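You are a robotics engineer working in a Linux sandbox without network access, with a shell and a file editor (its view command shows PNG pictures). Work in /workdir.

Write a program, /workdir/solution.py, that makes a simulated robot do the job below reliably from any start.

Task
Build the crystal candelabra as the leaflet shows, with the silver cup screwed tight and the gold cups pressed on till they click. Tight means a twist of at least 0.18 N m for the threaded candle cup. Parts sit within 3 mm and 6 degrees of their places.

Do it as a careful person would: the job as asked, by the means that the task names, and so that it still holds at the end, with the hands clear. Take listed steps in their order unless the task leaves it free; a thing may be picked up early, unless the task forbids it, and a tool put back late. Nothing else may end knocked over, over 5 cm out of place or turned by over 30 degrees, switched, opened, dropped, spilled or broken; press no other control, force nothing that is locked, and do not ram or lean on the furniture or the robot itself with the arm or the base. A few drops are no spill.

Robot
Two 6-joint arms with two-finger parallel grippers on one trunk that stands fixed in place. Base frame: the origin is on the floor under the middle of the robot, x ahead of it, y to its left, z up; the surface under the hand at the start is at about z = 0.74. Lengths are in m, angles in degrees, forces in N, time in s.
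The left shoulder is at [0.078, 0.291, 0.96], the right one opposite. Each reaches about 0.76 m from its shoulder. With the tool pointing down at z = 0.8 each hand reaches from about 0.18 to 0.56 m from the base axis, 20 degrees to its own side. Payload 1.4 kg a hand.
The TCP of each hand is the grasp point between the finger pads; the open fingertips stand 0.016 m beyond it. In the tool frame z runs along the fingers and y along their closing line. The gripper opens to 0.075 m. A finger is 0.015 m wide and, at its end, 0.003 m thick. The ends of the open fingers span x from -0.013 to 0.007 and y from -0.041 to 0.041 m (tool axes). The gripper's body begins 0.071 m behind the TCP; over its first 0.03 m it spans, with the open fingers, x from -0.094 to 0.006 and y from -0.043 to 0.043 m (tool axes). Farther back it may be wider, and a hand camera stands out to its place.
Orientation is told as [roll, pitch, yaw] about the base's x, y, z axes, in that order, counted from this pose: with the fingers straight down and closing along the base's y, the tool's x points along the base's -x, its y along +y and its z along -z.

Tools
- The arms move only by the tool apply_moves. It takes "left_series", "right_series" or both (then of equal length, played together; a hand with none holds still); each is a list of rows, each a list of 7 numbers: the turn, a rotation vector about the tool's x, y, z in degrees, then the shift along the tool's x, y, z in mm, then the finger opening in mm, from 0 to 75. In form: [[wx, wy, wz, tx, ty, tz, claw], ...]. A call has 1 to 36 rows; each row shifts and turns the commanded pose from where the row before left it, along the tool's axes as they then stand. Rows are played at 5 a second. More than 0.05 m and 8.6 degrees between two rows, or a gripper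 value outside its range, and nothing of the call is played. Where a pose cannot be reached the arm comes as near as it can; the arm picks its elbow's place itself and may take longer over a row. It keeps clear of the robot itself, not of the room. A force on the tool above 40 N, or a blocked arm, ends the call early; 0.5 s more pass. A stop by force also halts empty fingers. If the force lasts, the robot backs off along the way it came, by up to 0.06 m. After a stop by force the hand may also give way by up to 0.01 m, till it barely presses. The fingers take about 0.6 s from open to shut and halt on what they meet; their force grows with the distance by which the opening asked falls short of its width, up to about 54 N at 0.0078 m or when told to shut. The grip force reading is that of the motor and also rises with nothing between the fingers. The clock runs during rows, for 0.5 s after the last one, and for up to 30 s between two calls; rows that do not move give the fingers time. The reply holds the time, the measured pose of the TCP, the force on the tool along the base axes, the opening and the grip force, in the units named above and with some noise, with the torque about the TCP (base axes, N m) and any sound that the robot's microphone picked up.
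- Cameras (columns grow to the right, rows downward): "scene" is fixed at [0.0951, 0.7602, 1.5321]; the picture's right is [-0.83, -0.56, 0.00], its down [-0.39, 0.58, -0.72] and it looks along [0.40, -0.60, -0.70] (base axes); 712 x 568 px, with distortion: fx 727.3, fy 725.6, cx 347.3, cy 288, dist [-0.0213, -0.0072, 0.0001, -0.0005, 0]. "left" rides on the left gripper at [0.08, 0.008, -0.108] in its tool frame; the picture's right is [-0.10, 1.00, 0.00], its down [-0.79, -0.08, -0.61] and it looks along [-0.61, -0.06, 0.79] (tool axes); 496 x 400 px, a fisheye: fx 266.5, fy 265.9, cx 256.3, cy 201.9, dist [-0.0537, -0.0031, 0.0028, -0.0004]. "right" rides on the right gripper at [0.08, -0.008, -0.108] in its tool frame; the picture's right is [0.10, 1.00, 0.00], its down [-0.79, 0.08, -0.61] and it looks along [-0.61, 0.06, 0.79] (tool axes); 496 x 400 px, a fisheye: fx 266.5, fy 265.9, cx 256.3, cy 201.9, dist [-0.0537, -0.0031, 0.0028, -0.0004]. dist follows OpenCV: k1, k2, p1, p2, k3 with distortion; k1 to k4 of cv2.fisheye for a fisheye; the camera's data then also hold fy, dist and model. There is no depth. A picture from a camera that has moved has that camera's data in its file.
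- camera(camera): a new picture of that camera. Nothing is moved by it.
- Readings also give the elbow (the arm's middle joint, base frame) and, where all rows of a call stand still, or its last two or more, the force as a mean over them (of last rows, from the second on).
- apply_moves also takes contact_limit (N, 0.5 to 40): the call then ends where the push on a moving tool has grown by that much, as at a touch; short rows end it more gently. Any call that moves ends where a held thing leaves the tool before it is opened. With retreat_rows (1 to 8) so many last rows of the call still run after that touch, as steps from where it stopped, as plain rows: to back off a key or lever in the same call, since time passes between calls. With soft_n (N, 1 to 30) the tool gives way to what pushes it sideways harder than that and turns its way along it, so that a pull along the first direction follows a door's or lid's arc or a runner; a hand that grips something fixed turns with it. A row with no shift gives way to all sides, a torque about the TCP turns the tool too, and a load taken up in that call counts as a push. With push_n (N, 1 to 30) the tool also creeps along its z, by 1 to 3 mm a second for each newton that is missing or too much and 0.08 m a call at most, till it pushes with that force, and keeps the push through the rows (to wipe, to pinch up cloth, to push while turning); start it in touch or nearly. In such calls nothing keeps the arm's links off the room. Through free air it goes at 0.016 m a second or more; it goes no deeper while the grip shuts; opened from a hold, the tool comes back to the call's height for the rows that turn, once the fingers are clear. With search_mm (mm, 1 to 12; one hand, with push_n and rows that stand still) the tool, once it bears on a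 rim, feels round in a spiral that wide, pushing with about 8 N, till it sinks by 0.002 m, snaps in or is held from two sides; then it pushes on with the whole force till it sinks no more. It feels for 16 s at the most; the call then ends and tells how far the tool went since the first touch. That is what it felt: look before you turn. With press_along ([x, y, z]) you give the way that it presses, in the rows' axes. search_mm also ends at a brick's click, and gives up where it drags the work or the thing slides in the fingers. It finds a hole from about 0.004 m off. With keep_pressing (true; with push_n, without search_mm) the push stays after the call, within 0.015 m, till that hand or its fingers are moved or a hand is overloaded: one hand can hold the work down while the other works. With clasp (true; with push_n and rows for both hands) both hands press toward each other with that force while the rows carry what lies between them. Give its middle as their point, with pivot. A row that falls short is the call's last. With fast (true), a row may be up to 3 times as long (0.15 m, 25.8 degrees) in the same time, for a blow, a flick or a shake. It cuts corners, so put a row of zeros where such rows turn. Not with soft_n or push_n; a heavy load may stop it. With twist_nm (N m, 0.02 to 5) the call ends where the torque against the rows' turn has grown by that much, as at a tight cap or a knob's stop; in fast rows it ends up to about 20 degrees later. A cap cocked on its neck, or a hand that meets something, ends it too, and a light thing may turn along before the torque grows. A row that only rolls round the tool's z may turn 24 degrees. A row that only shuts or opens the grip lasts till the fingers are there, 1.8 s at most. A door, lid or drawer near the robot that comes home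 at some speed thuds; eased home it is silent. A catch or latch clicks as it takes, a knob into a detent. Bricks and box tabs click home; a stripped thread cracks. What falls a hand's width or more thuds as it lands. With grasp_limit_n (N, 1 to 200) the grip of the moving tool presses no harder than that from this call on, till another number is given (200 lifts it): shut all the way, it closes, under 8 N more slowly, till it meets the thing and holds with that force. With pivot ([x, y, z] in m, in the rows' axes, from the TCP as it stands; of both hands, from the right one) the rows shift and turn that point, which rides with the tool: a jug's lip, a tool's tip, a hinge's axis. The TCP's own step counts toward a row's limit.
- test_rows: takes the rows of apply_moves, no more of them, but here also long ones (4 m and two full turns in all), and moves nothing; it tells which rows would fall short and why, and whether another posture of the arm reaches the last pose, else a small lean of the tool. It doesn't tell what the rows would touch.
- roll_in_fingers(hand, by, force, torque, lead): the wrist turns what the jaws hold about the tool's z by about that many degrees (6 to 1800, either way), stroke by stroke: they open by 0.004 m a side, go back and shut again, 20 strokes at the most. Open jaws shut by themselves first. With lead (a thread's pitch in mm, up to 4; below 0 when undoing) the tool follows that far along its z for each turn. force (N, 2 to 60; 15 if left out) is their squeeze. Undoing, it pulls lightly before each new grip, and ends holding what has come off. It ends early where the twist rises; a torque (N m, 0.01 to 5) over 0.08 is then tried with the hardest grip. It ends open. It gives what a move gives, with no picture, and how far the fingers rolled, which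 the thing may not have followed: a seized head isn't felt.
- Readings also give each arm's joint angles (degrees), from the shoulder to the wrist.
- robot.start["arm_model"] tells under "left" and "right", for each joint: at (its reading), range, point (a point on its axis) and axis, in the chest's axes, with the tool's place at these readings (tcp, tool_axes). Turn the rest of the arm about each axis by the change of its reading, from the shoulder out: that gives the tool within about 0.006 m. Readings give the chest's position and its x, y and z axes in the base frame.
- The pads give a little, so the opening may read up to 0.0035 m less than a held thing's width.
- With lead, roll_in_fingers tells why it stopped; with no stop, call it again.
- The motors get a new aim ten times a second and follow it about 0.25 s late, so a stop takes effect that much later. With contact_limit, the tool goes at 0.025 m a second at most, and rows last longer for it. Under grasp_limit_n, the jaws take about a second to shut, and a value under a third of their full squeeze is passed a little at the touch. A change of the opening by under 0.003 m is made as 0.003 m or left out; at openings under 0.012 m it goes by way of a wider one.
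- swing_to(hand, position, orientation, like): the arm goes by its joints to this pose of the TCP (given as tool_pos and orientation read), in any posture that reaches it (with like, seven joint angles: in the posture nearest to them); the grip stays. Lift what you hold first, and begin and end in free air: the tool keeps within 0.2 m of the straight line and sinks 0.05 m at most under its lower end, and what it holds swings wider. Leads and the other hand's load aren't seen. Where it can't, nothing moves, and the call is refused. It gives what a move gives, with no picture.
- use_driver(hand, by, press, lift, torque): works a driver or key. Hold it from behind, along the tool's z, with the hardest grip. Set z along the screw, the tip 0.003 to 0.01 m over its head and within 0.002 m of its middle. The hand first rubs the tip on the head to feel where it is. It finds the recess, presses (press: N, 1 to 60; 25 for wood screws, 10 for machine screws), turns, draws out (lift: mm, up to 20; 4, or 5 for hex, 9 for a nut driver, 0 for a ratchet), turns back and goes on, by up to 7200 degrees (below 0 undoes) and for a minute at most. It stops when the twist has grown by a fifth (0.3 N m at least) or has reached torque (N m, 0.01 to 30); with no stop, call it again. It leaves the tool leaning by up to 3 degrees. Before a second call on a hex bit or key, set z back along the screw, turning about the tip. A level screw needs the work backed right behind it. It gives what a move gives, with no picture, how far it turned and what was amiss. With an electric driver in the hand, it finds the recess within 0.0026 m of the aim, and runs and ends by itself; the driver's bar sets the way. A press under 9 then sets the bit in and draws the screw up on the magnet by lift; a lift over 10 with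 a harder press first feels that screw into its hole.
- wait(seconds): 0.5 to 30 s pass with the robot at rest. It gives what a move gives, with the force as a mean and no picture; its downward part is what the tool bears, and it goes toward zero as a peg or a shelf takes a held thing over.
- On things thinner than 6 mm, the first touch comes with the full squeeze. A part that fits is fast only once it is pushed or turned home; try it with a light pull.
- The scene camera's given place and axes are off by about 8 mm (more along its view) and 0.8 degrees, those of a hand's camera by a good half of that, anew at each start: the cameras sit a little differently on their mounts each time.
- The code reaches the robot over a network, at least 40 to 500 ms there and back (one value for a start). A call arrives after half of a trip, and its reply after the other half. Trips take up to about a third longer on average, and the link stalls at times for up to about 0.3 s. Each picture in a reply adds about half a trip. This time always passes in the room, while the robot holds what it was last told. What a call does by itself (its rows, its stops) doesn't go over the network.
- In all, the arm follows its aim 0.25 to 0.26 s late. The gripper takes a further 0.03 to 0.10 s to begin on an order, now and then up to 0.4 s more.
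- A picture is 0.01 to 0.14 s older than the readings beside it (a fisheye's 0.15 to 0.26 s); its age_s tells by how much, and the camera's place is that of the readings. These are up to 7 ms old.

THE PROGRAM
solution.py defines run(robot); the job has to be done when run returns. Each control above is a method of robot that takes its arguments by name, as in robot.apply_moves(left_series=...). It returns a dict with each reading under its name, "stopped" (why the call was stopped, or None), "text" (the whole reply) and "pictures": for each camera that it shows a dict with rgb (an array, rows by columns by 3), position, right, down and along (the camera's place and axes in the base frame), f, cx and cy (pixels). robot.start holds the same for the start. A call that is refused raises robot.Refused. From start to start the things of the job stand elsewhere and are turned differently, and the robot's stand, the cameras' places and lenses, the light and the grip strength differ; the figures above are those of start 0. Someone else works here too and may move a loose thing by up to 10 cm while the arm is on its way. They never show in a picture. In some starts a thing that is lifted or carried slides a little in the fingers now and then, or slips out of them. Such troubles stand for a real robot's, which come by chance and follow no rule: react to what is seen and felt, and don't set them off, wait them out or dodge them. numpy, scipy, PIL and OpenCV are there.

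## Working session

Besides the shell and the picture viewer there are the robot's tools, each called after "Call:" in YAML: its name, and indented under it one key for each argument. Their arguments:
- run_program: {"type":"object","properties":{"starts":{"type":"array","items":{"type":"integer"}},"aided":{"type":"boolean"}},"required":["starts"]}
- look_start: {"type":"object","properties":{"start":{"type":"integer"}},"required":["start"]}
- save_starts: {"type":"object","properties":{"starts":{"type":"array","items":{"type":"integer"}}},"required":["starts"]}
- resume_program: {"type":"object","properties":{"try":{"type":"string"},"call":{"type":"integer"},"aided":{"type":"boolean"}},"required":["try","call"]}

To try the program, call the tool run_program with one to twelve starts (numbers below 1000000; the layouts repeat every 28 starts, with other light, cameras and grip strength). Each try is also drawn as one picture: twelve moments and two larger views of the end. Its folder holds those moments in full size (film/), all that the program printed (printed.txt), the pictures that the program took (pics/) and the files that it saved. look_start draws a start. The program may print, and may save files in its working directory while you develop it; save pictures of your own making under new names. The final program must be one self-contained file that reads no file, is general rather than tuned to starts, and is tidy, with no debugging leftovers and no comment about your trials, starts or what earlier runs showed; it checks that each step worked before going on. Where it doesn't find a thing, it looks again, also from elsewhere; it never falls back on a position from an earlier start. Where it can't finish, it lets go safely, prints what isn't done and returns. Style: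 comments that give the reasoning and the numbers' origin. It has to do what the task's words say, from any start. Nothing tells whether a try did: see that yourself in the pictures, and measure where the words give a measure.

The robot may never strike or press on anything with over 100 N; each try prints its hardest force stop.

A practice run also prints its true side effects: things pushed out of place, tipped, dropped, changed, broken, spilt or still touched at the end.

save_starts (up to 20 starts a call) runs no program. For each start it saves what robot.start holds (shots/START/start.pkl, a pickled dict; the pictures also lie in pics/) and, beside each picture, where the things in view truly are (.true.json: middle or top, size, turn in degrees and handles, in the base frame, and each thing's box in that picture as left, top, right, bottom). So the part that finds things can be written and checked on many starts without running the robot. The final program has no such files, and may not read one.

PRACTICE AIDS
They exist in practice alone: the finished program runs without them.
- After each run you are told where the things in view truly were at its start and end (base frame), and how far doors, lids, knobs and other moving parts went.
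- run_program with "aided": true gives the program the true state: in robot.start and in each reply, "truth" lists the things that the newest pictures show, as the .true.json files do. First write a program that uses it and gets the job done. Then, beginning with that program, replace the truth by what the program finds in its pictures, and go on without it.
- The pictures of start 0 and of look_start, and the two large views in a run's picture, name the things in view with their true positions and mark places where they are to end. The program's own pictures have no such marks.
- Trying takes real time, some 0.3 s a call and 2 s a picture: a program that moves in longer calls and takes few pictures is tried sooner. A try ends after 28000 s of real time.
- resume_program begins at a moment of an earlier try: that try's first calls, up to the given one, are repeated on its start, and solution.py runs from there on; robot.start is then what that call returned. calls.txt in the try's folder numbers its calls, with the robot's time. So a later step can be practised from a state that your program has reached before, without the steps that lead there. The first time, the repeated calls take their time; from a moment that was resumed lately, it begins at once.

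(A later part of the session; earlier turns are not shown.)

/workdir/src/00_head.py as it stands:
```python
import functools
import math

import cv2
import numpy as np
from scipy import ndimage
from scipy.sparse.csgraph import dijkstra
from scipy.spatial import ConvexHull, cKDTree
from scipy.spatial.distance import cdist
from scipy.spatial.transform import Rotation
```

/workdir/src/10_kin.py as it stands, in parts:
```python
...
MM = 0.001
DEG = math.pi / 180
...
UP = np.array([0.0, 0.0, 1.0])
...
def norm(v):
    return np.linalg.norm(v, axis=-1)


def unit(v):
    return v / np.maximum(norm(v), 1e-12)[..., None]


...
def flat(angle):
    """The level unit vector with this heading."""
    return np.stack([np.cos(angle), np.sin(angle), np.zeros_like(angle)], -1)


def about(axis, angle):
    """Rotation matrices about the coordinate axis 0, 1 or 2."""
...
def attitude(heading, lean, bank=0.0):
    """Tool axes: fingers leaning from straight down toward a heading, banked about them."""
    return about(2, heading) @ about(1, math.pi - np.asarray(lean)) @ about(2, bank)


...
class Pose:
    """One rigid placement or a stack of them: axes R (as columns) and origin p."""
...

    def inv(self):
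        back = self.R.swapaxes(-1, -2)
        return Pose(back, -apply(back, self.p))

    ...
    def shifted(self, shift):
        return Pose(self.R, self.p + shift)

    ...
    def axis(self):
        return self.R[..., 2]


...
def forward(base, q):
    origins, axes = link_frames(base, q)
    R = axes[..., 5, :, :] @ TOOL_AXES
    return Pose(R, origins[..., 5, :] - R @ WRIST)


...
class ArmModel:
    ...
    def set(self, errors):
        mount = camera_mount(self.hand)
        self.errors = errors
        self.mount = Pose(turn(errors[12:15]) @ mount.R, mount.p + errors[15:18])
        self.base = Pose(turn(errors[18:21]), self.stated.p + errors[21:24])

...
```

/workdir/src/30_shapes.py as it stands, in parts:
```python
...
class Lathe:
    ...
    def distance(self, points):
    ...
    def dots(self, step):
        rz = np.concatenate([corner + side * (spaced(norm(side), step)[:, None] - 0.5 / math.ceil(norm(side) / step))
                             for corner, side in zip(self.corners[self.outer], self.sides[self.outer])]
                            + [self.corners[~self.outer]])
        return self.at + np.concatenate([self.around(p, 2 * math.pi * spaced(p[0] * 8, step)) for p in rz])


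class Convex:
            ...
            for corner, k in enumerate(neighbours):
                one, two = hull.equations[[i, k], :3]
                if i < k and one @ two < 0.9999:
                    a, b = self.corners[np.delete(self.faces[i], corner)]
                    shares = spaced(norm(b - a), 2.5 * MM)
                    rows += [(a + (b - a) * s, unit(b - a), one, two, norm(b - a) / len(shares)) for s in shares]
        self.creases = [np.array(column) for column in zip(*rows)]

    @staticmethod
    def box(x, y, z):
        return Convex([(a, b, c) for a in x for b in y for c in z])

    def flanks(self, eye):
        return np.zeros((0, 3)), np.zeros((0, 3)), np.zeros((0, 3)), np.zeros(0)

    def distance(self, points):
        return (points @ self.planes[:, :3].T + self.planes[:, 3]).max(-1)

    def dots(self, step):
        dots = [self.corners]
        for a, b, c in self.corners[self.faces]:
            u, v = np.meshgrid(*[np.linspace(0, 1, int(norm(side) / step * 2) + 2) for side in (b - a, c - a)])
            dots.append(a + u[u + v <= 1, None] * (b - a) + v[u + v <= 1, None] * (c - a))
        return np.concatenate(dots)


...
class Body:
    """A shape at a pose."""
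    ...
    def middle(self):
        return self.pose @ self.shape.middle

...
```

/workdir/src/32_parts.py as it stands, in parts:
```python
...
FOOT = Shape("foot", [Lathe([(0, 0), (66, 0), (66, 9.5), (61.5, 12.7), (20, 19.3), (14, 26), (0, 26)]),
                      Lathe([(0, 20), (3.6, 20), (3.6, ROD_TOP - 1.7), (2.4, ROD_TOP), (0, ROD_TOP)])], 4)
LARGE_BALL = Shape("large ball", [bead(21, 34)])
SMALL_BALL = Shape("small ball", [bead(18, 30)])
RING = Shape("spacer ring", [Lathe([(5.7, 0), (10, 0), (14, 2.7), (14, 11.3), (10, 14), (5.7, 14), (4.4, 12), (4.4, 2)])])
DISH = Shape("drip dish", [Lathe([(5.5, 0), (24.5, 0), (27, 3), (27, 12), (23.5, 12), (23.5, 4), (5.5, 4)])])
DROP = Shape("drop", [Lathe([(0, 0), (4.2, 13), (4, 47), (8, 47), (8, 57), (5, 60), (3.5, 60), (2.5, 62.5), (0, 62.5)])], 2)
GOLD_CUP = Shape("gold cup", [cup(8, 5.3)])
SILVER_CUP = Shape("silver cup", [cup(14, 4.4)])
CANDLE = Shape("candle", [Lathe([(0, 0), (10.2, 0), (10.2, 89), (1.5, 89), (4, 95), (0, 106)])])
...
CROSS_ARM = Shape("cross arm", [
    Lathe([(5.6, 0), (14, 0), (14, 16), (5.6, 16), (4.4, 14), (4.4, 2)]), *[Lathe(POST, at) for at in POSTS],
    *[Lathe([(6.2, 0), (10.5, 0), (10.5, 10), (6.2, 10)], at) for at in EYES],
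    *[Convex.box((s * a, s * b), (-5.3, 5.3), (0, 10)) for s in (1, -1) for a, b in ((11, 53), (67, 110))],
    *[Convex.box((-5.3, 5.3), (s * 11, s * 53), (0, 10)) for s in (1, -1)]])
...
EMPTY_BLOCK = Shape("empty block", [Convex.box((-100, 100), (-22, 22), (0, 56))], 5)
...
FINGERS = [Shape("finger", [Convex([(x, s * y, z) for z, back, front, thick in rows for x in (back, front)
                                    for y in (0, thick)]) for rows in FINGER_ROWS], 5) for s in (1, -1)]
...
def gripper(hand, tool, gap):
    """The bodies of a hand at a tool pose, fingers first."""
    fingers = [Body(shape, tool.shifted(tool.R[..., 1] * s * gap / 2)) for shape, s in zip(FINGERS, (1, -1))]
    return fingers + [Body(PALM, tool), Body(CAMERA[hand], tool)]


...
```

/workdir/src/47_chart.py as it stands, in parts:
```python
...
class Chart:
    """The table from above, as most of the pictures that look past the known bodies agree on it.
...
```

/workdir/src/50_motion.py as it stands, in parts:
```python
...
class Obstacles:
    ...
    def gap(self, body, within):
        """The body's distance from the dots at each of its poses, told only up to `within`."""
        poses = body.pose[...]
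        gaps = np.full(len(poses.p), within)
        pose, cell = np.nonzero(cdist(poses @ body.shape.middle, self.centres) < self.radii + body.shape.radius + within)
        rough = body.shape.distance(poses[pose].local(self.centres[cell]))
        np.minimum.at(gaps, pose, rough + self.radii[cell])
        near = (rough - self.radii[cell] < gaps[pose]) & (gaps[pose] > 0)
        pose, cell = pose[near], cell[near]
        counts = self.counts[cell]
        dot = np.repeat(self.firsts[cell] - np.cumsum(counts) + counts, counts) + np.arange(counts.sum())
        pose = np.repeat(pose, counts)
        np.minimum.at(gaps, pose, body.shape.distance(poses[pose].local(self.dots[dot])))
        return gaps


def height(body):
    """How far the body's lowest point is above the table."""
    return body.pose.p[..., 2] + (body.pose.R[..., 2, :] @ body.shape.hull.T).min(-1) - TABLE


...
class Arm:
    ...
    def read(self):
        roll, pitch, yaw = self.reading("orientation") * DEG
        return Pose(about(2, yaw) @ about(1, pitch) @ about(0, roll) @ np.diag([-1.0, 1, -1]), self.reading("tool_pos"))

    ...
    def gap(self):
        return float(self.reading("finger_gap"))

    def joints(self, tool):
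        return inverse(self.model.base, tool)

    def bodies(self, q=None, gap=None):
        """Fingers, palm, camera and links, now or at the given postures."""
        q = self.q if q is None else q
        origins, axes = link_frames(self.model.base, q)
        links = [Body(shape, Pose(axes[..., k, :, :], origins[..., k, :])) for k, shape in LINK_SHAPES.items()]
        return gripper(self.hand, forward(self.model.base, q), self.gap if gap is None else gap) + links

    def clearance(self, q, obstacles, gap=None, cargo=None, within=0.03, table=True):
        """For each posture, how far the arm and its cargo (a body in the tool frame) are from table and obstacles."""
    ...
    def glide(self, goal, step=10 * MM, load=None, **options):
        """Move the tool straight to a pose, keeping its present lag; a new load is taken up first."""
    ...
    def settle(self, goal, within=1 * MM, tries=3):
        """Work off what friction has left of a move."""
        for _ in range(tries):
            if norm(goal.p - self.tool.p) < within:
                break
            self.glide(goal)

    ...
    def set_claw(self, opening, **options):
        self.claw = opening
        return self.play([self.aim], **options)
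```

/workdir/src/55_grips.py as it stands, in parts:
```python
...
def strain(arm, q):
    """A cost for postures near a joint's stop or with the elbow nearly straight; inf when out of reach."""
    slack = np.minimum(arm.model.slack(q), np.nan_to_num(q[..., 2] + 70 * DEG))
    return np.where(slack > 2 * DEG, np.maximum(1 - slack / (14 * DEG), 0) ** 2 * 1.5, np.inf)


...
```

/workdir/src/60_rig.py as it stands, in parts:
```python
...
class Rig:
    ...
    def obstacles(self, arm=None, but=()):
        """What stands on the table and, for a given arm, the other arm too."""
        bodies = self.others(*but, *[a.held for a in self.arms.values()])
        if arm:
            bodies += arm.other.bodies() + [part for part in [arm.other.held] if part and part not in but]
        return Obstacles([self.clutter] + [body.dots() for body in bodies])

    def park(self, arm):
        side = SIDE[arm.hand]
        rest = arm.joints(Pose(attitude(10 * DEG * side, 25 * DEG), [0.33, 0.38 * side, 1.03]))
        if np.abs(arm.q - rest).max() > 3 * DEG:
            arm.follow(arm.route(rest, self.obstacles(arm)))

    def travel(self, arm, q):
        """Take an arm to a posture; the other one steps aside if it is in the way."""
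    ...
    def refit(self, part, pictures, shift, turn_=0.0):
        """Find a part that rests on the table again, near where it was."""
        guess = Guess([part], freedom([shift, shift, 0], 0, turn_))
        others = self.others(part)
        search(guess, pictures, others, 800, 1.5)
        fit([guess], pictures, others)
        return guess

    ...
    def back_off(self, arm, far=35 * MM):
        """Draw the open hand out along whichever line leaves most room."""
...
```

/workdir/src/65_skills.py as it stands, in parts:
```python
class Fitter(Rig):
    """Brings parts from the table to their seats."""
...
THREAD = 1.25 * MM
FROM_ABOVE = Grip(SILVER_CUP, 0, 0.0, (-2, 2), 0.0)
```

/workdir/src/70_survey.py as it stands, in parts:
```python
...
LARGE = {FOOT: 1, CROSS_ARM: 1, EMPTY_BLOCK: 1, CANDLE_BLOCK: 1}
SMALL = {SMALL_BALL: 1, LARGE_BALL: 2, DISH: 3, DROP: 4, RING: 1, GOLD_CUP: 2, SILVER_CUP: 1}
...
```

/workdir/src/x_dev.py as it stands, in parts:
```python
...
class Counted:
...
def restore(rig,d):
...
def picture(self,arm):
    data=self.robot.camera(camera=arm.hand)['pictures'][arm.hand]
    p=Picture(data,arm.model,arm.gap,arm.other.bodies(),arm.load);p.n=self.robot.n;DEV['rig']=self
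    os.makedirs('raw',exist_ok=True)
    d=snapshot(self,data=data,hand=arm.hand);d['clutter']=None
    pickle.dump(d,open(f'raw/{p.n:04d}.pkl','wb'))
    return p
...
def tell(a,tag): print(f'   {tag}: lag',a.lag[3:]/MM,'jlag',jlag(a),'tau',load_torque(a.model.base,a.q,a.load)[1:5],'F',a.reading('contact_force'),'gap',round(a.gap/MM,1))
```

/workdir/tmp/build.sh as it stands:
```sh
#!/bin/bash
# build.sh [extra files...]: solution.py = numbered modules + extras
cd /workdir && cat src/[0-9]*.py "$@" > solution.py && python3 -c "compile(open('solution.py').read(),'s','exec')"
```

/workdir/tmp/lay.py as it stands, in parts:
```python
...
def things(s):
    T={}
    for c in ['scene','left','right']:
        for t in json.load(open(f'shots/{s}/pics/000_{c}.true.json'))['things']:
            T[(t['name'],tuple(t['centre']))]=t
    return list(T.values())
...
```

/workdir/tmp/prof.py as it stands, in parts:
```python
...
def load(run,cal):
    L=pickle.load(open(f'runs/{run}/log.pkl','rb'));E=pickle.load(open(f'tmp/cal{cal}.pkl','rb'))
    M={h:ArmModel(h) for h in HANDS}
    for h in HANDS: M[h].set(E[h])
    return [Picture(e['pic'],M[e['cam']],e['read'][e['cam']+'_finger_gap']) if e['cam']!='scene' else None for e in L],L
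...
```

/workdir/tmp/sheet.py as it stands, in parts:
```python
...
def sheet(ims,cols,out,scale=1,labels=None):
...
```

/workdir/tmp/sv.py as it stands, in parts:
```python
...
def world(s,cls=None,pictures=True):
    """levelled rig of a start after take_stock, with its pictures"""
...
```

```bash
cd /workdir/tmp; for s in 13 24 25 20; do echo $s; grep -v -e foot -e block -e cross -e ball -e dish worlds/$s.txt; done; cat > ch.py <<'E'
from sv import *
ims=[]
for s in map(int,sys.argv[1:]):
    rig,P,T=world(s)
    c=Chart(P,[p for p in rig.parts if p.shape in LARGE or p.shape is CANDLE])
    v=c.values;rgb=np.stack([v[...,0]+2/3*v[...,1]+v[...,2]/3,v[...,0]-v[...,1]/3+v[...,2]/3,v[...,0]-v[...,1]/3-2/3*v[...,2]],-1)
    im=np.clip(np.exp(rgb)*140,0,255).astype('u1')[::-1,::-1][:,90:-140];im=cv2.resize(im,None,fx=1.8,fy=1.8,interpolation=cv2.INTER_CUBIC)
    for p in rig.parts:
        for x in p.dots()[::5] if p.shape in SMALL else []: cv2.circle(im,(int(((.76-x[1])/.002-90.5)*1.8),int(((.86-x[0])/.002-.5)*1.8)),0,(0,255,0))
    cv2.putText(im,str(s),(5,20),0,.7,(255,0,0),2);ims.append(im)
sheet(ims,2,'a.png')
E
rm -f a.png; python3 ch.py 13 24 25 20
```

```text
13
drop ['0.30/0.71', '0.31/0.69', '0.29/0.69', '0.34/0.67']
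spacer ring ['0.16/0.65', '0.15/0.49', '0.15/0.40']
gold cup ['0.41/0.58', '0.37/0.41']
silver cup ['0.31/0.64']
spacer ring ['0.15/0.40', '0.20/0.28', '0.16/0.21']
24
drop ['0.27/0.71', '0.31/0.69', '0.26/0.66', '0.23/0.66', '0.17/0.58']
spacer ring ['0.39/0.74']
gold cup ['0.27/0.54', '0.25/0.42']
silver cup ['0.20/0.66', '0.17/0.49', '0.09/0.47', '0.15/0.42']
drop ['0.23/0.66', '0.17/0.58']
gold cup ['0.25/0.42']
silver cup ['0.20/0.66', '0.17/0.49', '0.09/0.47', '0.15/0.42']
25
drop ['0.30/0.66', '0.23/0.66', '0.36/0.63']
spacer ring ['0.42/0.69']
gold cup ['0.36/0.59', '0.39/0.53']
silver cup ['0.29/0.69']
drop ['0.23/0.66']
20
drop ['0.26/0.69', '0.27/0.65', '0.32/0.65', '0.20/0.64']
spacer ring ['0.45/0.69']
gold cup ['0.32/0.58', '0.39/0.51']
silver cup ['0.34/0.69']
drop ['0.20/0.64']
```

View /workdir/tmp/a.png

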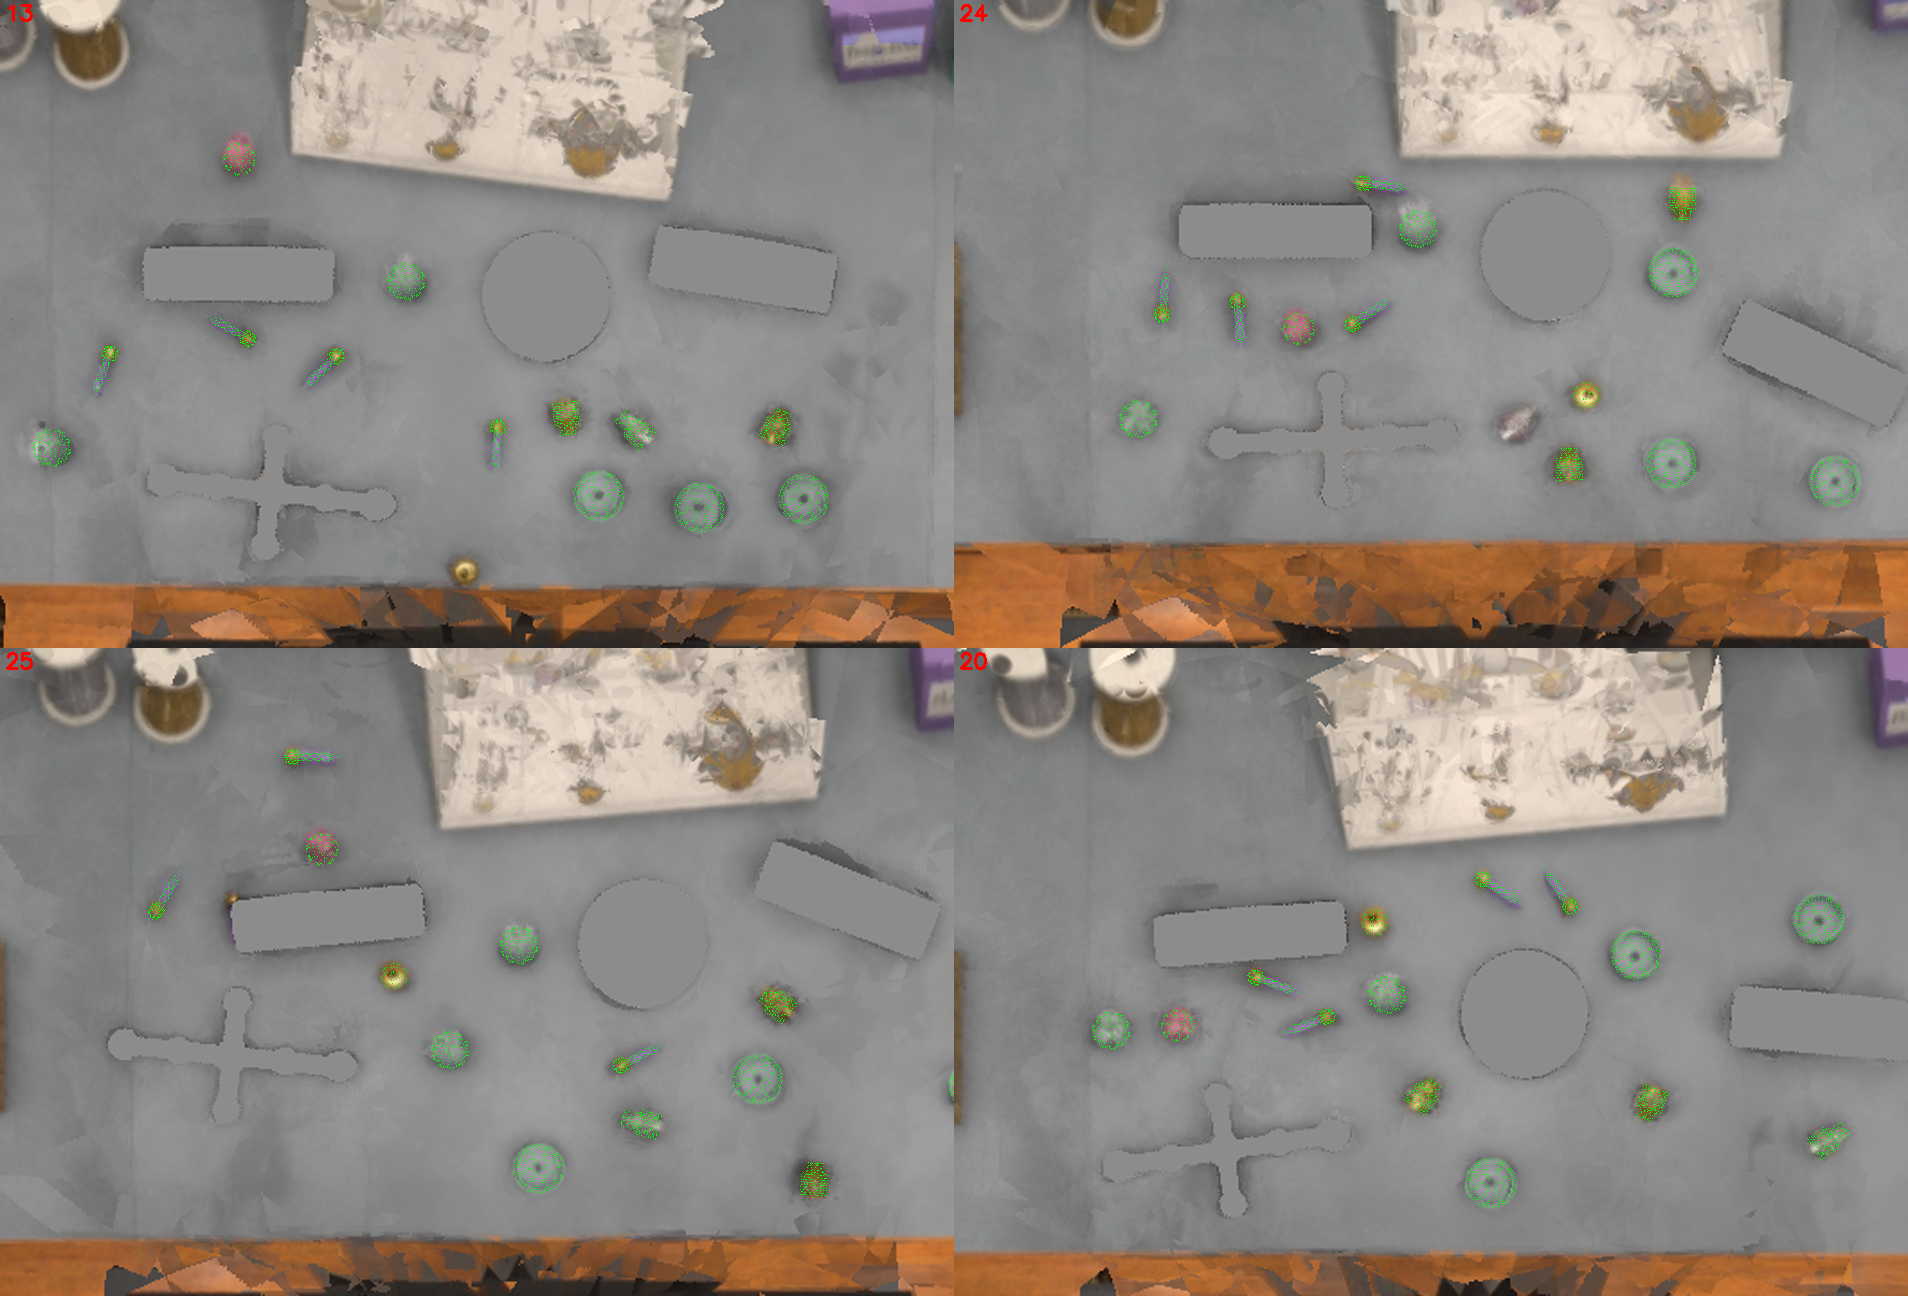

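```bash
cd /workdir; cat > tmp/e15.py <<'E'
def run(robot):
    rig=Fitter(Counted(robot));d=pickle.load(open('/workdir/tmp/worlds/0.pkl','rb'));d.pop('reading');d['n']=0
    for a in d['arms'].values(): a.pop('aim')
    restore(rig,d);L,R=rig.arms['left'],rig.arms['right']
    rig.park(R);b=[p for p in rig.parts if p.shape is EMPTY_BLOCK][0]
    best=None
    for head in (90,-90):
        for lean in range(-30,50,5):
            tool=Pose(attitude(math.atan2(b.pose.R[1,0],b.pose.R[0,0])+(head+90)*DEG,lean*DEG),b.pose@np.array([0,0,.045]))
            c=strain(L,L.joints(tool))+strain(L,L.joints(tool.shifted(UP*.04)))+abs(lean)*.01
            if best is None or c<best[0]: best=(c,tool,head,lean)
    print(best[0],best[2:]);tool=best[1]
    L.claw=.065;rig.travel(L,L.joints(tool.shifted(UP*.04)));rig.refit(b,[rig.picture(L)],.002);L.glide(tool);L.settle(tool)
    L.set_claw(0,grasp_limit_n=30);tell(L,'closed')
    for k in range(4): L.glide(L.tool.shifted(UP*.003));tell(L,f'up {L.tool.p[2]-tool.p[2]:.4f}')
    rig.picture(R);L.glide(tool);L.set_claw(.065);rig.back_off(L);rig.park(L)
E
tmp/build.sh src/x_dev.py tmp/e15.py; python3 -c "
import json;d=json.load(open('shots/0/pics/000_scene.true.json')) if 0 else None
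import glob;f=glob.glob('shots/0/**/*.true.json',recursive=True)
for x in f: 
    d=json.load(open(x));print(x,set(t['name'] for t in (d if isinstance(d,list) else d.get('things',[]))))"
```

```text
shots/0/pics/000_scene.true.json {'spacer ring', 'taper candle', 'drip dish', 'crystal drop', 'cross arm', 'large crystal ball', 'candelabra foot', 'small crystal ball'}
shots/0/pics/000_right.true.json {'spacer ring', 'taper candle', 'drip dish', 'crystal drop', 'cross arm', 'large crystal ball', 'candelabra foot', 'small crystal ball'}
shots/0/pics/000_left.true.json {'spacer ring', 'taper candle', 'drip dish', 'crystal drop', 'cross arm', 'large crystal ball', 'candelabra foot', 'small crystal ball'}
```

Call:
run_program:
  starts: [0]

```text
start 0: the program crashed; ended at 3 s after 1 calls; force stops 0; side effects: none; picture: runs/034_start0/film.png
truly, at the start (base frame, m): candelabra foot middle [0.593, 0.098, 0.825], turned 177.0 degrees; large crystal ball middle [0.558, 0.48, 0.757], turned 179.0 degrees; spacer ring middle [0.503, -0.009, 0.747], turned 154.0 degrees; large crystal ball middle [0.494, -0.072, 0.757], turned -54.0 degrees; cross arm middle [0.375, 0.275, 0.761], turned -90.0 degrees; small crystal ball middle [0.494, 0.473, 0.755], turned 12.0 degrees; drip dish middle [0.405, -0.082, 0.746], turned 130.0 degrees; drip dish middle [0.264, -0.048, 0.746], turned -59.0 degrees; drip dish middle [0.314, -0.134, 0.746], turned -173.0 degrees; taper candle middle [0.579, -0.202, 0.798], turned -92.0 degrees; taper candle middle [0.577, -0.263, 0.798], turned -92.0 degrees; taper candle middle [0.574, -0.325, 0.798], turned -92.0 degrees; crystal drop middle [0.505, 0.294, 0.746], turned -125.0 degrees; crystal drop middle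 [0.456, 0.045, 0.746], turned 74.0 degrees; crystal drop middle [0.727, 0.462, 0.746], turned -122.0 degrees; crystal drop middle [0.627, 0.453, 0.746], turned 91.0 degrees
truly, at the end (base frame, m): candelabra foot middle [0.593, 0.098, 0.825], turned 177.0 degrees; large crystal ball middle [0.558, 0.48, 0.757], turned 179.0 degrees; spacer ring middle [0.503, -0.009, 0.747], turned 154.0 degrees; large crystal ball middle [0.494, -0.072, 0.757], turned -54.0 degrees; cross arm middle [0.375, 0.275, 0.761], turned -90.0 degrees; small crystal ball middle [0.494, 0.473, 0.755], turned 12.0 degrees; drip dish middle [0.405, -0.082, 0.746], turned 130.0 degrees; drip dish middle [0.264, -0.048, 0.746], turned -59.0 degrees; drip dish middle [0.314, -0.134, 0.746], turned -173.0 degrees; taper candle middle [0.579, -0.202, 0.798], turned -92.0 degrees; taper candle middle [0.577, -0.263, 0.798], turned -92.0 degrees; taper candle middle [0.574, -0.325, 0.798], turned -92.0 degrees; crystal drop middle [0.505, 0.294, 0.746], turned -125.0 degrees; crystal drop middle [0.456, 0.045, 0.746], turned 74.0 degrees; crystal drop middle [0.727, 0.462, 0.746], turned -122.0 degrees; crystal drop middle [0.627, 0.453, 0.746], turned 91.0 degrees
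inf (90, -30)
Traceback (most recent call last):
  File "solution.py", line 2010, in run
    L.claw=.065;rig.travel(L,L.joints(tool.shifted(UP*.04)));rig.refit(b,[rig.picture(L)],.002);L.glide(tool);L.settle(tool)
                ~~~~~~~~~~^^^^^^^^^^^^^^^^^^^^^^^^^^^^^^^^^^
  File "solution.py", line 1395, in travel
    if not arm.other.held and min(near.gap(b, 0.03).min() for b in arm.bodies(joint_line(arm.q, q, 0.03))) < 0.02:
                                                                              ~~~~~~~~~~^^^^^^^^^^^^^^^^
  File "solution.py", line 1085, in joint_line
    count = max(1, math.ceil(norm((b - a) * JOINT_LEVERS) / step))
                   ~~~~~~~~~^^^^^^^^^^^^^^^^^^^^^^^^^^^^^^^^^^^^^
ValueError: cannot convert float NaN to integer
```

```bash
cd /workdir; mkdir -p old; cp -r src old/src_ctx5; python3 - <<'E'
p='src/32_parts.py';s=open(p).read()
s=s.replace("""    fingers = [Body(shape, tool.shifted(tool.R[..., 1] * s * gap / 2)) for shape, s in zip(FINGERS, (1, -1))]
""","""    half = tool.R[..., 1] * np.asarray(gap)[..., None] / 2
    fingers = [Body(shape, tool.shifted(side * half)) for shape, side in zip(FINGERS, (1, -1))]
""")
open(p,'w').write(s)
p='src/50_motion.py';s=open(p).read()
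s=s.replace("""        gaps = np.full(len(poses.p), within)
        pose, cell = np.nonzero(cdist(poses @ body.shape.middle, self.centres) < self.radii + body.shape.radius + within)
""","""        gaps, middles, reach = np.full(len(poses.p), within), poses @ body.shape.middle, body.shape.radius + within
        beyond = np.maximum(middles.min(0, initial=9) - self.centres, self.centres - middles.max(0, initial=-9)).max(1)
        cells = np.nonzero(beyond < self.radii + reach)[0]
        pose, cell = np.nonzero(cdist(middles, self.centres[cells]) < self.radii[cells] + reach)
        cell = cells[cell]
""")
open(p,'w').write(s)
p='src/10_kin.py';s=open(p).read()
s=s.replace("""    def inv(self):
""","""    @staticmethod
    def stack(poses):
        return Pose([pose.R for pose in poses], [pose.p for pose in poses])

    def inv(self):
""")
open(p,'w').write(s)
E
cat > src/55_grips.py <<'E'


# ======================================================================================
# Choosing grips. Costs are in no unit: up to about 1 is comfortable, 3 is just possible.
# ======================================================================================

SPINS = Pose(about(2, np.arange(36) * 10 * DEG), np.zeros((36, 3)))
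# Spots on the pad (x, z in the tool frame, mm) that may bear on a part, and what each costs: the
# nearer to the fingertips, the less pad there is round it.
PAD_SPOTS = (((-2, 1), 0.0), ((0, 6), 0.1), ((1, 9.5), 0.3), ((3, 11.5), 0.6), ((3, 13), 1.2))
# Where each part can be gripped: place (mm), width there (mm), heading of the fingers' plane.
HOLDS = {
    FOOT: [((0, 0, 138), 7, 0)], LARGE_BALL: [((0, 0, 17), 41, 0)], SMALL_BALL: [((0, 0, 15), 35, 0)],
    RING: [((0, 0, 8), 27.5, 0)], DISH: [((0, 0, 8.5), 53.6, 0)], CANDLE: [((0, 0, 66), 20.4, 0)],
    DROP: [((0, 0, 52.5), 16, 0), ((0, 0, 27), 8.4, 0)],
    GOLD_CUP: [((0, 0, 25), 29, 0), ((0, 0, 4), 18, 0)], SILVER_CUP: [((0, 0, 31), 29, 0), ((0, 0, 7), 18, 0)],
    CROSS_ARM: [((0, -32, 8), 11, 90), ((0, -32, 8), 11, -90), ((-32, 0, 8), 11, 0), ((-32, 0, 8), 11, 180)]}


class Grip:
    """A way to hold a part: the tool's pose in the part's frame.

    The pitch is 0 with the fingers pointing down the part's axis, and grows as they lean forward. With a
    skew the fingers do not close square to that axis; such a pinch is only good for moving the part about.
    """

    def __init__(self, shape, hold, pitch, spot, cost, skew=0.0):
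        place, width, heading = hold
        self.shape, self.hold, self.pitch, self.cost, self.skew = shape, hold, pitch, cost, skew
        self.place, self.width, self.spot = np.array(place) * MM, width * MM, np.array([spot[0], 0, spot[1]]) * MM
        R = about(2, heading * DEG) @ about(0, skew) @ attitude(0, pitch)
        self.tool = Pose(R, self.place - R @ self.spot)
        # A slender part that lies aslant between the pads, which are some 12 mm wide there, needs more room.
        self.span = (self.width + 12 * MM * abs(math.sin(skew))) / math.cos(skew) if shape is DROP else self.width

    def fits(self):
        """Whether the fingers close on the intended place and the part stays off the palm."""
        gaps = [body.distance(self.shape.dots).min() for body in gripper("left", self.tool, self.width + 2 * MM)]
        return min(gaps[:2]) > 0 and min(gaps[2:]) > 4 * MM


@functools.cache
def grips_of(shape):
    grips = [Grip(shape, hold, pitch * DEG, spot, cost) for hold in HOLDS[shape]
             for pitch in range(-180, 180, 6) for spot, cost in PAD_SPOTS]
    return [grip for grip in grips if grip.fits()]


@functools.cache
def pinches_of(shape):
    """Skewed grips, for a part that lies where no square one can get at it."""
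    skews = {DROP: (20, 35, 50, 60), LARGE_BALL: (15, 30), SMALL_BALL: (15, 30), RING: (12,), DISH: (6,),
             GOLD_CUP: (20, 40), SILVER_CUP: (20, 40), CANDLE: (15,)}.get(shape, ())
    holds = HOLDS[shape][:1] + ([((0, 0, z), 8.4, 0) for z in (18, 30, 40)] if shape is DROP else [])
    return [Grip(shape, hold, pitch * DEG, spot, cost + skew / 40, side * skew * DEG) for hold in holds
            for pitch in range(-180, 180, 4) for spot, cost in PAD_SPOTS[2:4] + (((4.5, 13), 1.0),)
            for skew in skews for side in (1, -1) if skew < 50 or hold[0][2] == 30]


def spins_of(shape):
    return SPINS[::18] if shape is CROSS_ARM else SPINS


def strain(arm, q):
    """A cost for postures near a joint's stop or with the elbow nearly straight; inf when out of reach."""
    slack = np.minimum(arm.model.slack(q), np.nan_to_num(q[..., 2] + 70 * DEG))
    return np.where(slack > 2 * DEG, np.maximum(1 - slack / (14 * DEG), 0) ** 2 * 1.5, np.inf)


def crowding(clear, least=1.5 * MM):
    """A cost for passing close to things."""
    return np.where(clear > least, np.maximum(1 - clear / (9 * MM), 0) ** 2 * 2, np.inf)


# A grip at one place: the tool's pose there, the offset from which it comes, and how far the fingers are open.
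Reach = collections.namedtuple("Reach", "cost arm grip tool way opening")


def reaches(arm, poses, grips, obstacles, putting=False, band=0.0):
    """How an arm can get its hand onto a part that stands at one of these poses, cheapest first.

    `grips` maps each grip to a cost of its own. Gives the best reach with each, as far as it is within `band` of the best.
    """
    kinds = list(grips)
    if not kinds:
        return []
    at, kind = np.indices((len(poses.p), len(kinds))).reshape(2, -1)
    tools = poses[at] @ Pose.stack([grip.tool for grip in kinds])[kind]
    # On the table the fingers should close level, and everywhere the wrist be turned no further than need be.
    live = np.nonzero((np.abs(tools.R[:, 2, 1]) < 0.55) & (tools.axis[:, 2] < 0.3))[0]
    tools, kind, q = tools[live], kind[live], arm.joints(tools[live])
    cost = np.array(list(grips.values()))[kind] + strain(arm, q) + (0.4 if putting else 0.15) * np.nan_to_num(q[:, 4:] ** 2).sum(1)
    cost += 3 * np.abs(tools.R[:, 2, 1]) * (not putting)
    opening = np.minimum(np.array([grip.span for grip in kinds])[kind] + (10 if putting else 15) * MM, 75 * MM)
    best, found = np.full(len(kinds), np.inf), {}
    todo = np.nonzero(np.isfinite(cost))[0]
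    over = [height(body) for body in gripper(arm.hand, tools[todo], opening[todo])]
    cost[todo] += np.where(np.minimum(*over[:2]) > 1.2 * MM, crowding(over[2]) + crowding(over[3] - 2 * MM), np.inf)
    todo = todo[np.argsort(cost[todo])]
    while len(todo := todo[cost[todo] < np.minimum(best[kind[todo]], best.min() + band)]):
        some, todo = todo[:120], todo[120:]
        cost[some] += crowding(arm.clearance(q[some], obstacles, opening[some], within=9 * MM, table=False))
        some = some[np.isfinite(cost[some])]
        back = -tools.axis[some, None]
        ways = 0 * back + 30 * MM * UP if putting else 40 * MM * unit(np.concatenate([UP + back, 0 * back + UP, back], 1))
        path = arm.joints(tools[some, None, None].shifted(ways[:, :, None] * np.array([0.25, 0.6, 1])[:, None]))
        trip = strain(arm, path)
        ok = np.isfinite(trip)
        gaps = np.broadcast_to(opening[some, None, None], ok.shape)[ok]
        trip[ok] += crowding(arm.clearance(path[ok], obstacles, gaps, within=9 * MM, table=False))
        trip = trip.max(2) + 0.05 * np.arange(ways.shape[1])
        for k, way, total in zip(some, ways[np.arange(len(some)), trip.argmin(1)], cost[some] + 0.5 * trip.min(1)):
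            if total < best[kind[k]]:
                best[kind[k]], found[kind[k]] = total, Reach(total, arm, kinds[kind[k]], tools[k], way, opening[k])
    return sorted((reach for reach in found.values() if reach.cost <= best.min() + band), key=lambda reach: reach.cost)


def cheapest(options):
    return min(options, key=lambda option: option.cost, default=None)
E
sed -i 's/^import functools/import collections\nimport functools/' src/00_head.py
sed -i 's/^FROM_ABOVE = Grip(SILVER_CUP, 0,/FROM_ABOVE = Grip(SILVER_CUP, HOLDS[SILVER_CUP][0],/' src/65_skills.py
cat > tmp/tk.py <<'E'
from sv import *
def best(rig,p,gs,obs): return cheapest(r for a in rig.arms.values() for r in reaches(a,p.pose@spins_of(p.shape),{g:g.cost for g in gs},obs))
for s in map(int,sys.argv[1:]):
    rig=world(s,pictures=False);obs=rig.obstacles();t=time.time();out=[]
    for p in rig.parts:
        if p.shape not in HOLDS: continue
        r=best(rig,p,grips_of(p.shape),obs)
        if r is None or r.cost>2.5:
            r2=best(rig,p,pinches_of(p.shape),obs)
            out.append(f"{p.shape.name[:5]}({p.middle[0]:.2f},{p.middle[1]:.2f}) {r and round(r.cost,1)} / "+(f"{r2.cost:.1f} sk{r2.grip.skew/DEG:.0f} z{r2.grip.hold[0][2]}" if r2 else 'NONE'))
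    print(s,f'{time.time()-t:.0f}s',' | '.join(out),flush=True)
E
cd tmp; export OMP_NUM_THREADS=1 OPENBLAS_NUM_THREADS=1; (python3 tk.py $(seq 0 13) > s1.txt 2>&1 &  python3 tk.py $(seq 14 27) > s2.txt 2>&1; wait); cat s1.txt s2.txt
```

```text
0 8s drop(0.63,0.45) None / 1.2 sk-20 z52.5 | drop(0.73,0.45) None / NONE
1 2s drop(0.70,0.47) None / 1.3 sk-20 z52.5
2 2s drop(0.68,0.48) None / NONE
3 3s drop(0.60,0.43) None / 2.7 sk-35 z30 | drop(0.50,0.44) None / NONE
4 2s 
5 3s 
6 3s drop(0.53,0.35) None / NONE
7 3s 
8 3s drop(0.58,0.20) None / 2.1 sk-35 z52.5
9 2s large(0.77,0.16) None / NONE | drop(0.64,-0.10) None / 2.7 sk20 z30 | drop(0.55,0.21) None / NONE
10 3s 
11 3s 
12 3s drop(0.65,0.40) None / 4.2 sk-35 z40 | drop(0.71,0.41) None / NONE
13 3s space(0.37,0.68) None / NONE
14 8s 
15 3s drop(0.70,0.28) None / NONE
16 3s drop(0.63,-0.06) None / 1.3 sk20 z52.5
17 3s drop(0.46,0.26) None / 1.8 sk-20 z18
18 3s 
19 3s drop(0.53,0.16) None / NONE
20 2s 
21 2s 
22 3s drop(0.67,0.20) None / NONE | drop(0.66,0.30) None / NONE
23 3s drop(0.68,0.27) None / NONE | drop(0.67,0.33) None / 3.3 sk20 z30
24 2s drop(0.65,0.10) None / NONE
25 3s drop(0.74,0.23) None / NONE
26 3s drop(0.61,0.31) None / 4.6 sk60 z30
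27 3s 
```

```bash
cd /workdir; python3 - <<'E'
p='src/55_grips.py';s=open(p).read()
s=s.replace('''SPINS = Pose(about(2, np.arange(36) * 10 * DEG), np.zeros((36, 3)))
''','''SPINS = np.arange(36) * 10 * DEG
''')
s=s.replace('''def spins_of(shape):
    return SPINS[::18] if shape is CROSS_ARM else SPINS

''','''def spins_for(part, grips):
    """The turns about a resting part's own axis at which each grip is worth trying (turns x grips)."""
    if abs(part.pose.axis[2]) > 0.98:
        return SPINS[::18, None] if part.shape is CROSS_ARM else SPINS[:, None]
    # On a part that lies, the fingers close level at just two turns.
    up, across = part.pose.R[2], np.array([grip.tool.R[:, 1] for grip in grips])
    middle = math.atan2(up[1], up[0]) - np.arctan2(across[:, 1], across[:, 0])
    half = np.arccos(np.clip(-up[2] * across[:, 2] / (norm(up[:2]) * norm(across[:, :2])), -1, 1))
    return np.array([middle + side * half + bank * DEG for side in (1, -1) for bank in (0, -10, 10, -20, 20)])

''')
s=s.replace('''def reaches(arm, poses, grips, obstacles, putting=False, band=0.0):
    """How an arm can get its hand onto a part that stands at one of these poses, cheapest first.

    `grips` maps each grip to a cost of its own. Gives the best reach with each, as far as it is within `band` of the best.
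    """
    kinds = list(grips)
    if not kinds:
        return []
    at, kind = np.indices((len(poses.p), len(kinds))).reshape(2, -1)
    tools = poses[at] @ Pose.stack([grip.tool for grip in kinds])[kind]
''','''def reaches(arm, part, grips, obstacles, putting=False, band=0.0):
    """How an arm can get its hand onto a part where it stands, or is to be put; cheapest first.

    `grips` maps each grip to a cost of its own. Gives the best reach with each, as far as it is within `band` of the best.
    """
    kinds = list(grips)
    if not kinds:
        return []
    spins, kind = (a.ravel() for a in np.broadcast_arrays(spins_for(part, kinds), np.arange(len(kinds))))
    tools = part.pose @ Pose(about(2, spins), np.zeros(3)) @ Pose.stack([grip.tool for grip in kinds])[kind]
''')
open(p,'w').write(s)
E
cd tmp; sed -i 's/reaches(a,p.pose@spins_of(p.shape),/reaches(a,p,/' tk.py; export OMP_NUM_THREADS=1 OPENBLAS_NUM_THREADS=1; (python3 tk.py 0 2 3 6 9 12 > s1.txt 2>&1 &  python3 tk.py 15 19 22 23 24 25 26 > s2.txt 2>&1; wait); cat s1.txt s2.txt
```

```text
0 8s drop(0.63,0.45) None / 1.1 sk-20 z52.5 | drop(0.73,0.45) None / NONE
2 2s drop(0.68,0.48) None / NONE
3 3s drop(0.60,0.43) None / 1.9 sk-20 z18 | drop(0.50,0.44) None / NONE
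6 3s drop(0.53,0.35) None / NONE
9 2s large(0.77,0.16) None / NONE | drop(0.64,-0.10) None / 1.8 sk20 z18 | drop(0.55,0.21) None / 4.0 sk20 z52.5
12 2s drop(0.65,0.40) None / 4.0 sk-35 z52.5 | drop(0.71,0.41) None / NONE
15 8s drop(0.70,0.28) None / NONE
19 3s drop(0.53,0.16) None / NONE
22 3s drop(0.67,0.20) None / NONE | drop(0.66,0.30) None / NONE
23 2s drop(0.68,0.27) None / 2.6 sk-35 z18 | drop(0.67,0.33) None / 2.5 sk35 z18
24 2s drop(0.65,0.10) None / NONE
25 3s drop(0.74,0.23) None / NONE
26 2s drop(0.61,0.31) None / 4.3 sk60 z30
```

```bash
cd /workdir/tmp; cat > t1.py <<'E'
from sv import *
for s,xy in ((0,(.73,.45)),(2,(.68,.48)),(12,(.71,.41)),(15,(.70,.28)),(25,(.74,.23)),(22,(.67,.2))):
    rig=world(s,pictures=False);obs=rig.obstacles();p=min(rig.parts,key=lambda p:norm(p.middle[:2]-xy));arm=rig.arms['left']
    kinds=pinches_of(DROP);spins,kind=(a.ravel() for a in np.broadcast_arrays(spins_for(p,kinds),np.arange(len(kinds))))
    tools=p.pose@Pose(about(2,spins),np.zeros(3))@Pose.stack([g.tool for g in kinds])[kind]
    ok=(np.abs(tools.R[:,2,1])<.55)&(tools.axis[:,2]<.3);tools,kind=tools[ok],kind[ok];q=arm.joints(tools)
    ok=np.isfinite(strain(arm,q));print(s,'r',norm(p.middle[:2]-arm.model.base.p[:2]),'reach',ok.sum());tools,kind,q=tools[ok],kind[ok],q[ok]
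    op=np.minimum(np.array([g.span for g in kinds])[kind]+.015,.075);h=[height(b) for b in gripper('left',tools,op)]
    f=np.minimum(*h[:2])>.0012;c=h[3]>.0035;print('  floor',f.sum(),'cam',c.sum(),'both',(f&c).sum());ok=f&c
    if ok.any():
        for b in arm.bodies(q[ok],op[ok]): print('   ',b.shape.name,(obs.gap(b,.009)>.0015).sum(),end='')
        cl=arm.clearance(q[ok],obs,op[ok],within=.009,table=False);print(' clear',(cl>.0015).sum(),np.sort(cl)[-3:]/MM)
        for k in np.nonzero(ok)[0][np.argsort(-cl)[:4]]: g=kinds[kind[k]];print('     ',g.skew/DEG,g.hold[0],g.pitch/DEG,g.spot/MM,q[k]/DEG)
E
python3 t1.py
```

```text
0 r 0.6953857581667231 reach 2119
  floor 213 cam 71 both 11
    finger 8    finger 11    palm 11    camera 0    upper arm 11    forearm 11    wrist 11 clear 0 [-0.64 -0.44 -0.34]
      35.0 (0, 0, 40) -32.0 [ 4.5  0.  13. ] [ 15.51  80.71 -51.94  11.72  -9.21   7.85]
      35.0 (0, 0, 52.5) -36.0 [ 3.   0.  11.5] [ 16.18  82.81 -58.66  20.42  -9.12   8.95]
      35.0 (0, 0, 52.5) -32.0 [ 3.   0.  11.5] [ 16.42  77.22 -44.56   7.93  -9.9    8.45]
      35.0 (0, 0, 52.5) -32.0 [ 4.5  0.  13. ] [ 16.42  76.86 -44.33   8.05  -9.9    8.45]
2 r 0.6553653256370381 reach 2157
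  floor 162 cam 329 both 6
    finger 6    finger 0    palm 6    camera 1    upper arm 6    forearm 6    wrist 6 clear 0 [-0.67 -0.65 -0.2 ]
      -59.99999999999999 (0, 0, 30) 128.0 [ 4.5  0.  13. ] [ 22.93  82.4  -58.61  27.92 -31.41  32.77]
      -50.0 (0, 0, 30) -36.0 [ 4.5  0.  13. ] [ 11.74  82.25 -59.62  29.22  25.08 -27.11]
      -59.99999999999999 (0, 0, 30) -36.0 [ 4.5  0.  13. ] [ 13.46  79.91 -55.58  26.52  16.53 -18.22]
      -59.99999999999999 (0, 0, 30) -32.0 [ 4.5  0.  13. ] [ 12.99  74.57 -42.35  14.76  18.07 -17.4 ]
12 r 0.660518877689537 reach 2019
  floor 164 cam 253 both 5
    finger 5    finger 0    palm 5    camera 0    upper arm 5    forearm 5    wrist 5 clear 0 [-0.99 -0.67 -0.65]
      -50.0 (0, 0, 30) -36.0 [ 4.5  0.  13. ] [  5.06  83.19 -62.05  29.8   22.88 -24.36]
      -59.99999999999999 (0, 0, 30) -36.0 [ 4.5  0.  13. ] [  6.78  81.61 -59.63  28.41  14.3  -15.63]
      -59.99999999999999 (0, 0, 30) -32.0 [ 4.5  0.  13. ] [  6.37  75.28 -44.4   15.6   15.63 -14.92]
      -59.99999999999999 (0, 0, 30) -28.0 [ 4.5  0.  13. ] [  5.97  71.91 -34.86   5.48  16.92 -14.08]
15 r 0.6377656380635366 reach 2536
  floor 266 cam 505 both 46
    finger 41    finger 1    palm 2    camera 1    upper arm 46    forearm 46    wrist 32 clear 0 [-0.27 -0.21 -0.15]
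      -20.0 (0, 0, 30) -36.0 [ 4.5  0.  13. ] [ -8.32  80.88 -57.63  33.18  36.1  -40.63]
      -35.0 (0, 0, 52.5) -28.0 [ 4.5  0.  13. ] [-10.39  71.62 -37.21  16.22  32.56 -21.84]
      -35.0 (0, 0, 40) -44.0 [ 4.5  0.  13. ] [ -5.85  79.1  -57.46  35.24  21.17 -28.05]
      -20.0 (0, 0, 52.5) -40.0 [ 4.5  0.  13. ] [ -9.58  84.3  -67.31  43.81  34.06 -44.02]
25 r 0.6831387349557118 reach 1060
  floor 96 cam 20 both 1
    finger 0    finger 1    palm 1    camera 1    upper arm 1    forearm 1    wrist 1 clear 0 [-1.02]
      59.99999999999999 (0, 0, 30) -28.0 [ 4.5  0.  13. ] [ -1.62  83.74 -59.27  18.93 -21.17  18.15]
22 r 0.6245960823191815 reach 2541
  floor 278 cam 692 both 59
    finger 59    finger 26    palm 49    camera 10    upper arm 59    forearm 59    wrist 59 clear 0 [0.58 0.58 0.84]
      -35.0 (0, 0, 18) 116.00000000000001 [ 4.5  0.  13. ] [ -6.27  80.34 -61.37  42.43 -14.45  23.58]
      -50.0 (0, 0, 30) 124.0 [ 4.5  0.  13. ] [ -8.21  65.96 -27.4   10.43  -7.04   7.63]
      -50.0 (0, 0, 30) 119.99999999999999 [ 4.5  0.  13. ] [ -8.43  69.47 -36.68  20.17  -6.37   7.93]
      -50.0 (0, 0, 30) 116.00000000000001 [ 4.5  0.  13. ] [ -8.65  74.87 -49.41  31.46  -5.68   8.17]
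```

```bash
cd /workdir/tmp; cat > t2.py <<'E'
from sv import *
ims=[]
for s in (0,2,3,6,9,12,15,19,22,23,24,25,26):
    rig=world(s,pictures=False);b=[p for p in rig.parts if p.shape is EMPTY_BLOCK][0];k=1100
    im=np.full((330,440,3),255,'u1');px=lambda p:np.stack([(b.middle[1]+.2-p[...,1])*k,(b.middle[0]+.21-p[...,0])*k],-1)
    for x in px(rig.clutter).astype(int): cv2.circle(im,tuple(x),1,(200,200,200),-1)
    for p in rig.parts:
        if p.shape is DROP:
            for x in px(p.dots()): cv2.circle(im,tuple(x.astype(int)),0,(150,0,200))
            cv2.putText(im,f'{b.distance(p.dots()).min()/MM:.0f}',tuple(px(p.middle).astype(int)+[8,18]),0,.45,(200,0,0))
        else:
            for so in p.shape.solids: cv2.polylines(im,[cv2.convexHull((px(p.pose@so.creases[0])*8).astype(np.int32))],True,(0,0,0),1,cv2.LINE_AA,3)
    for r in (.5,.6,.65,.7): cv2.polylines(im,[px(rig.arms['left'].model.base.p+r*flat(np.linspace(-1,1,60))).astype(np.int32)],False,(0,170,0),1)
    cv2.putText(im,str(s),(5,20),0,.7,(0,0,0),2);cv2.rectangle(im,(0,0),(439,329),(0,0,255));ims.append(im)
sheet(ims,4,'a.png')
E
rm -f a.png; python3 t2.py
```

```text
(no output)
```

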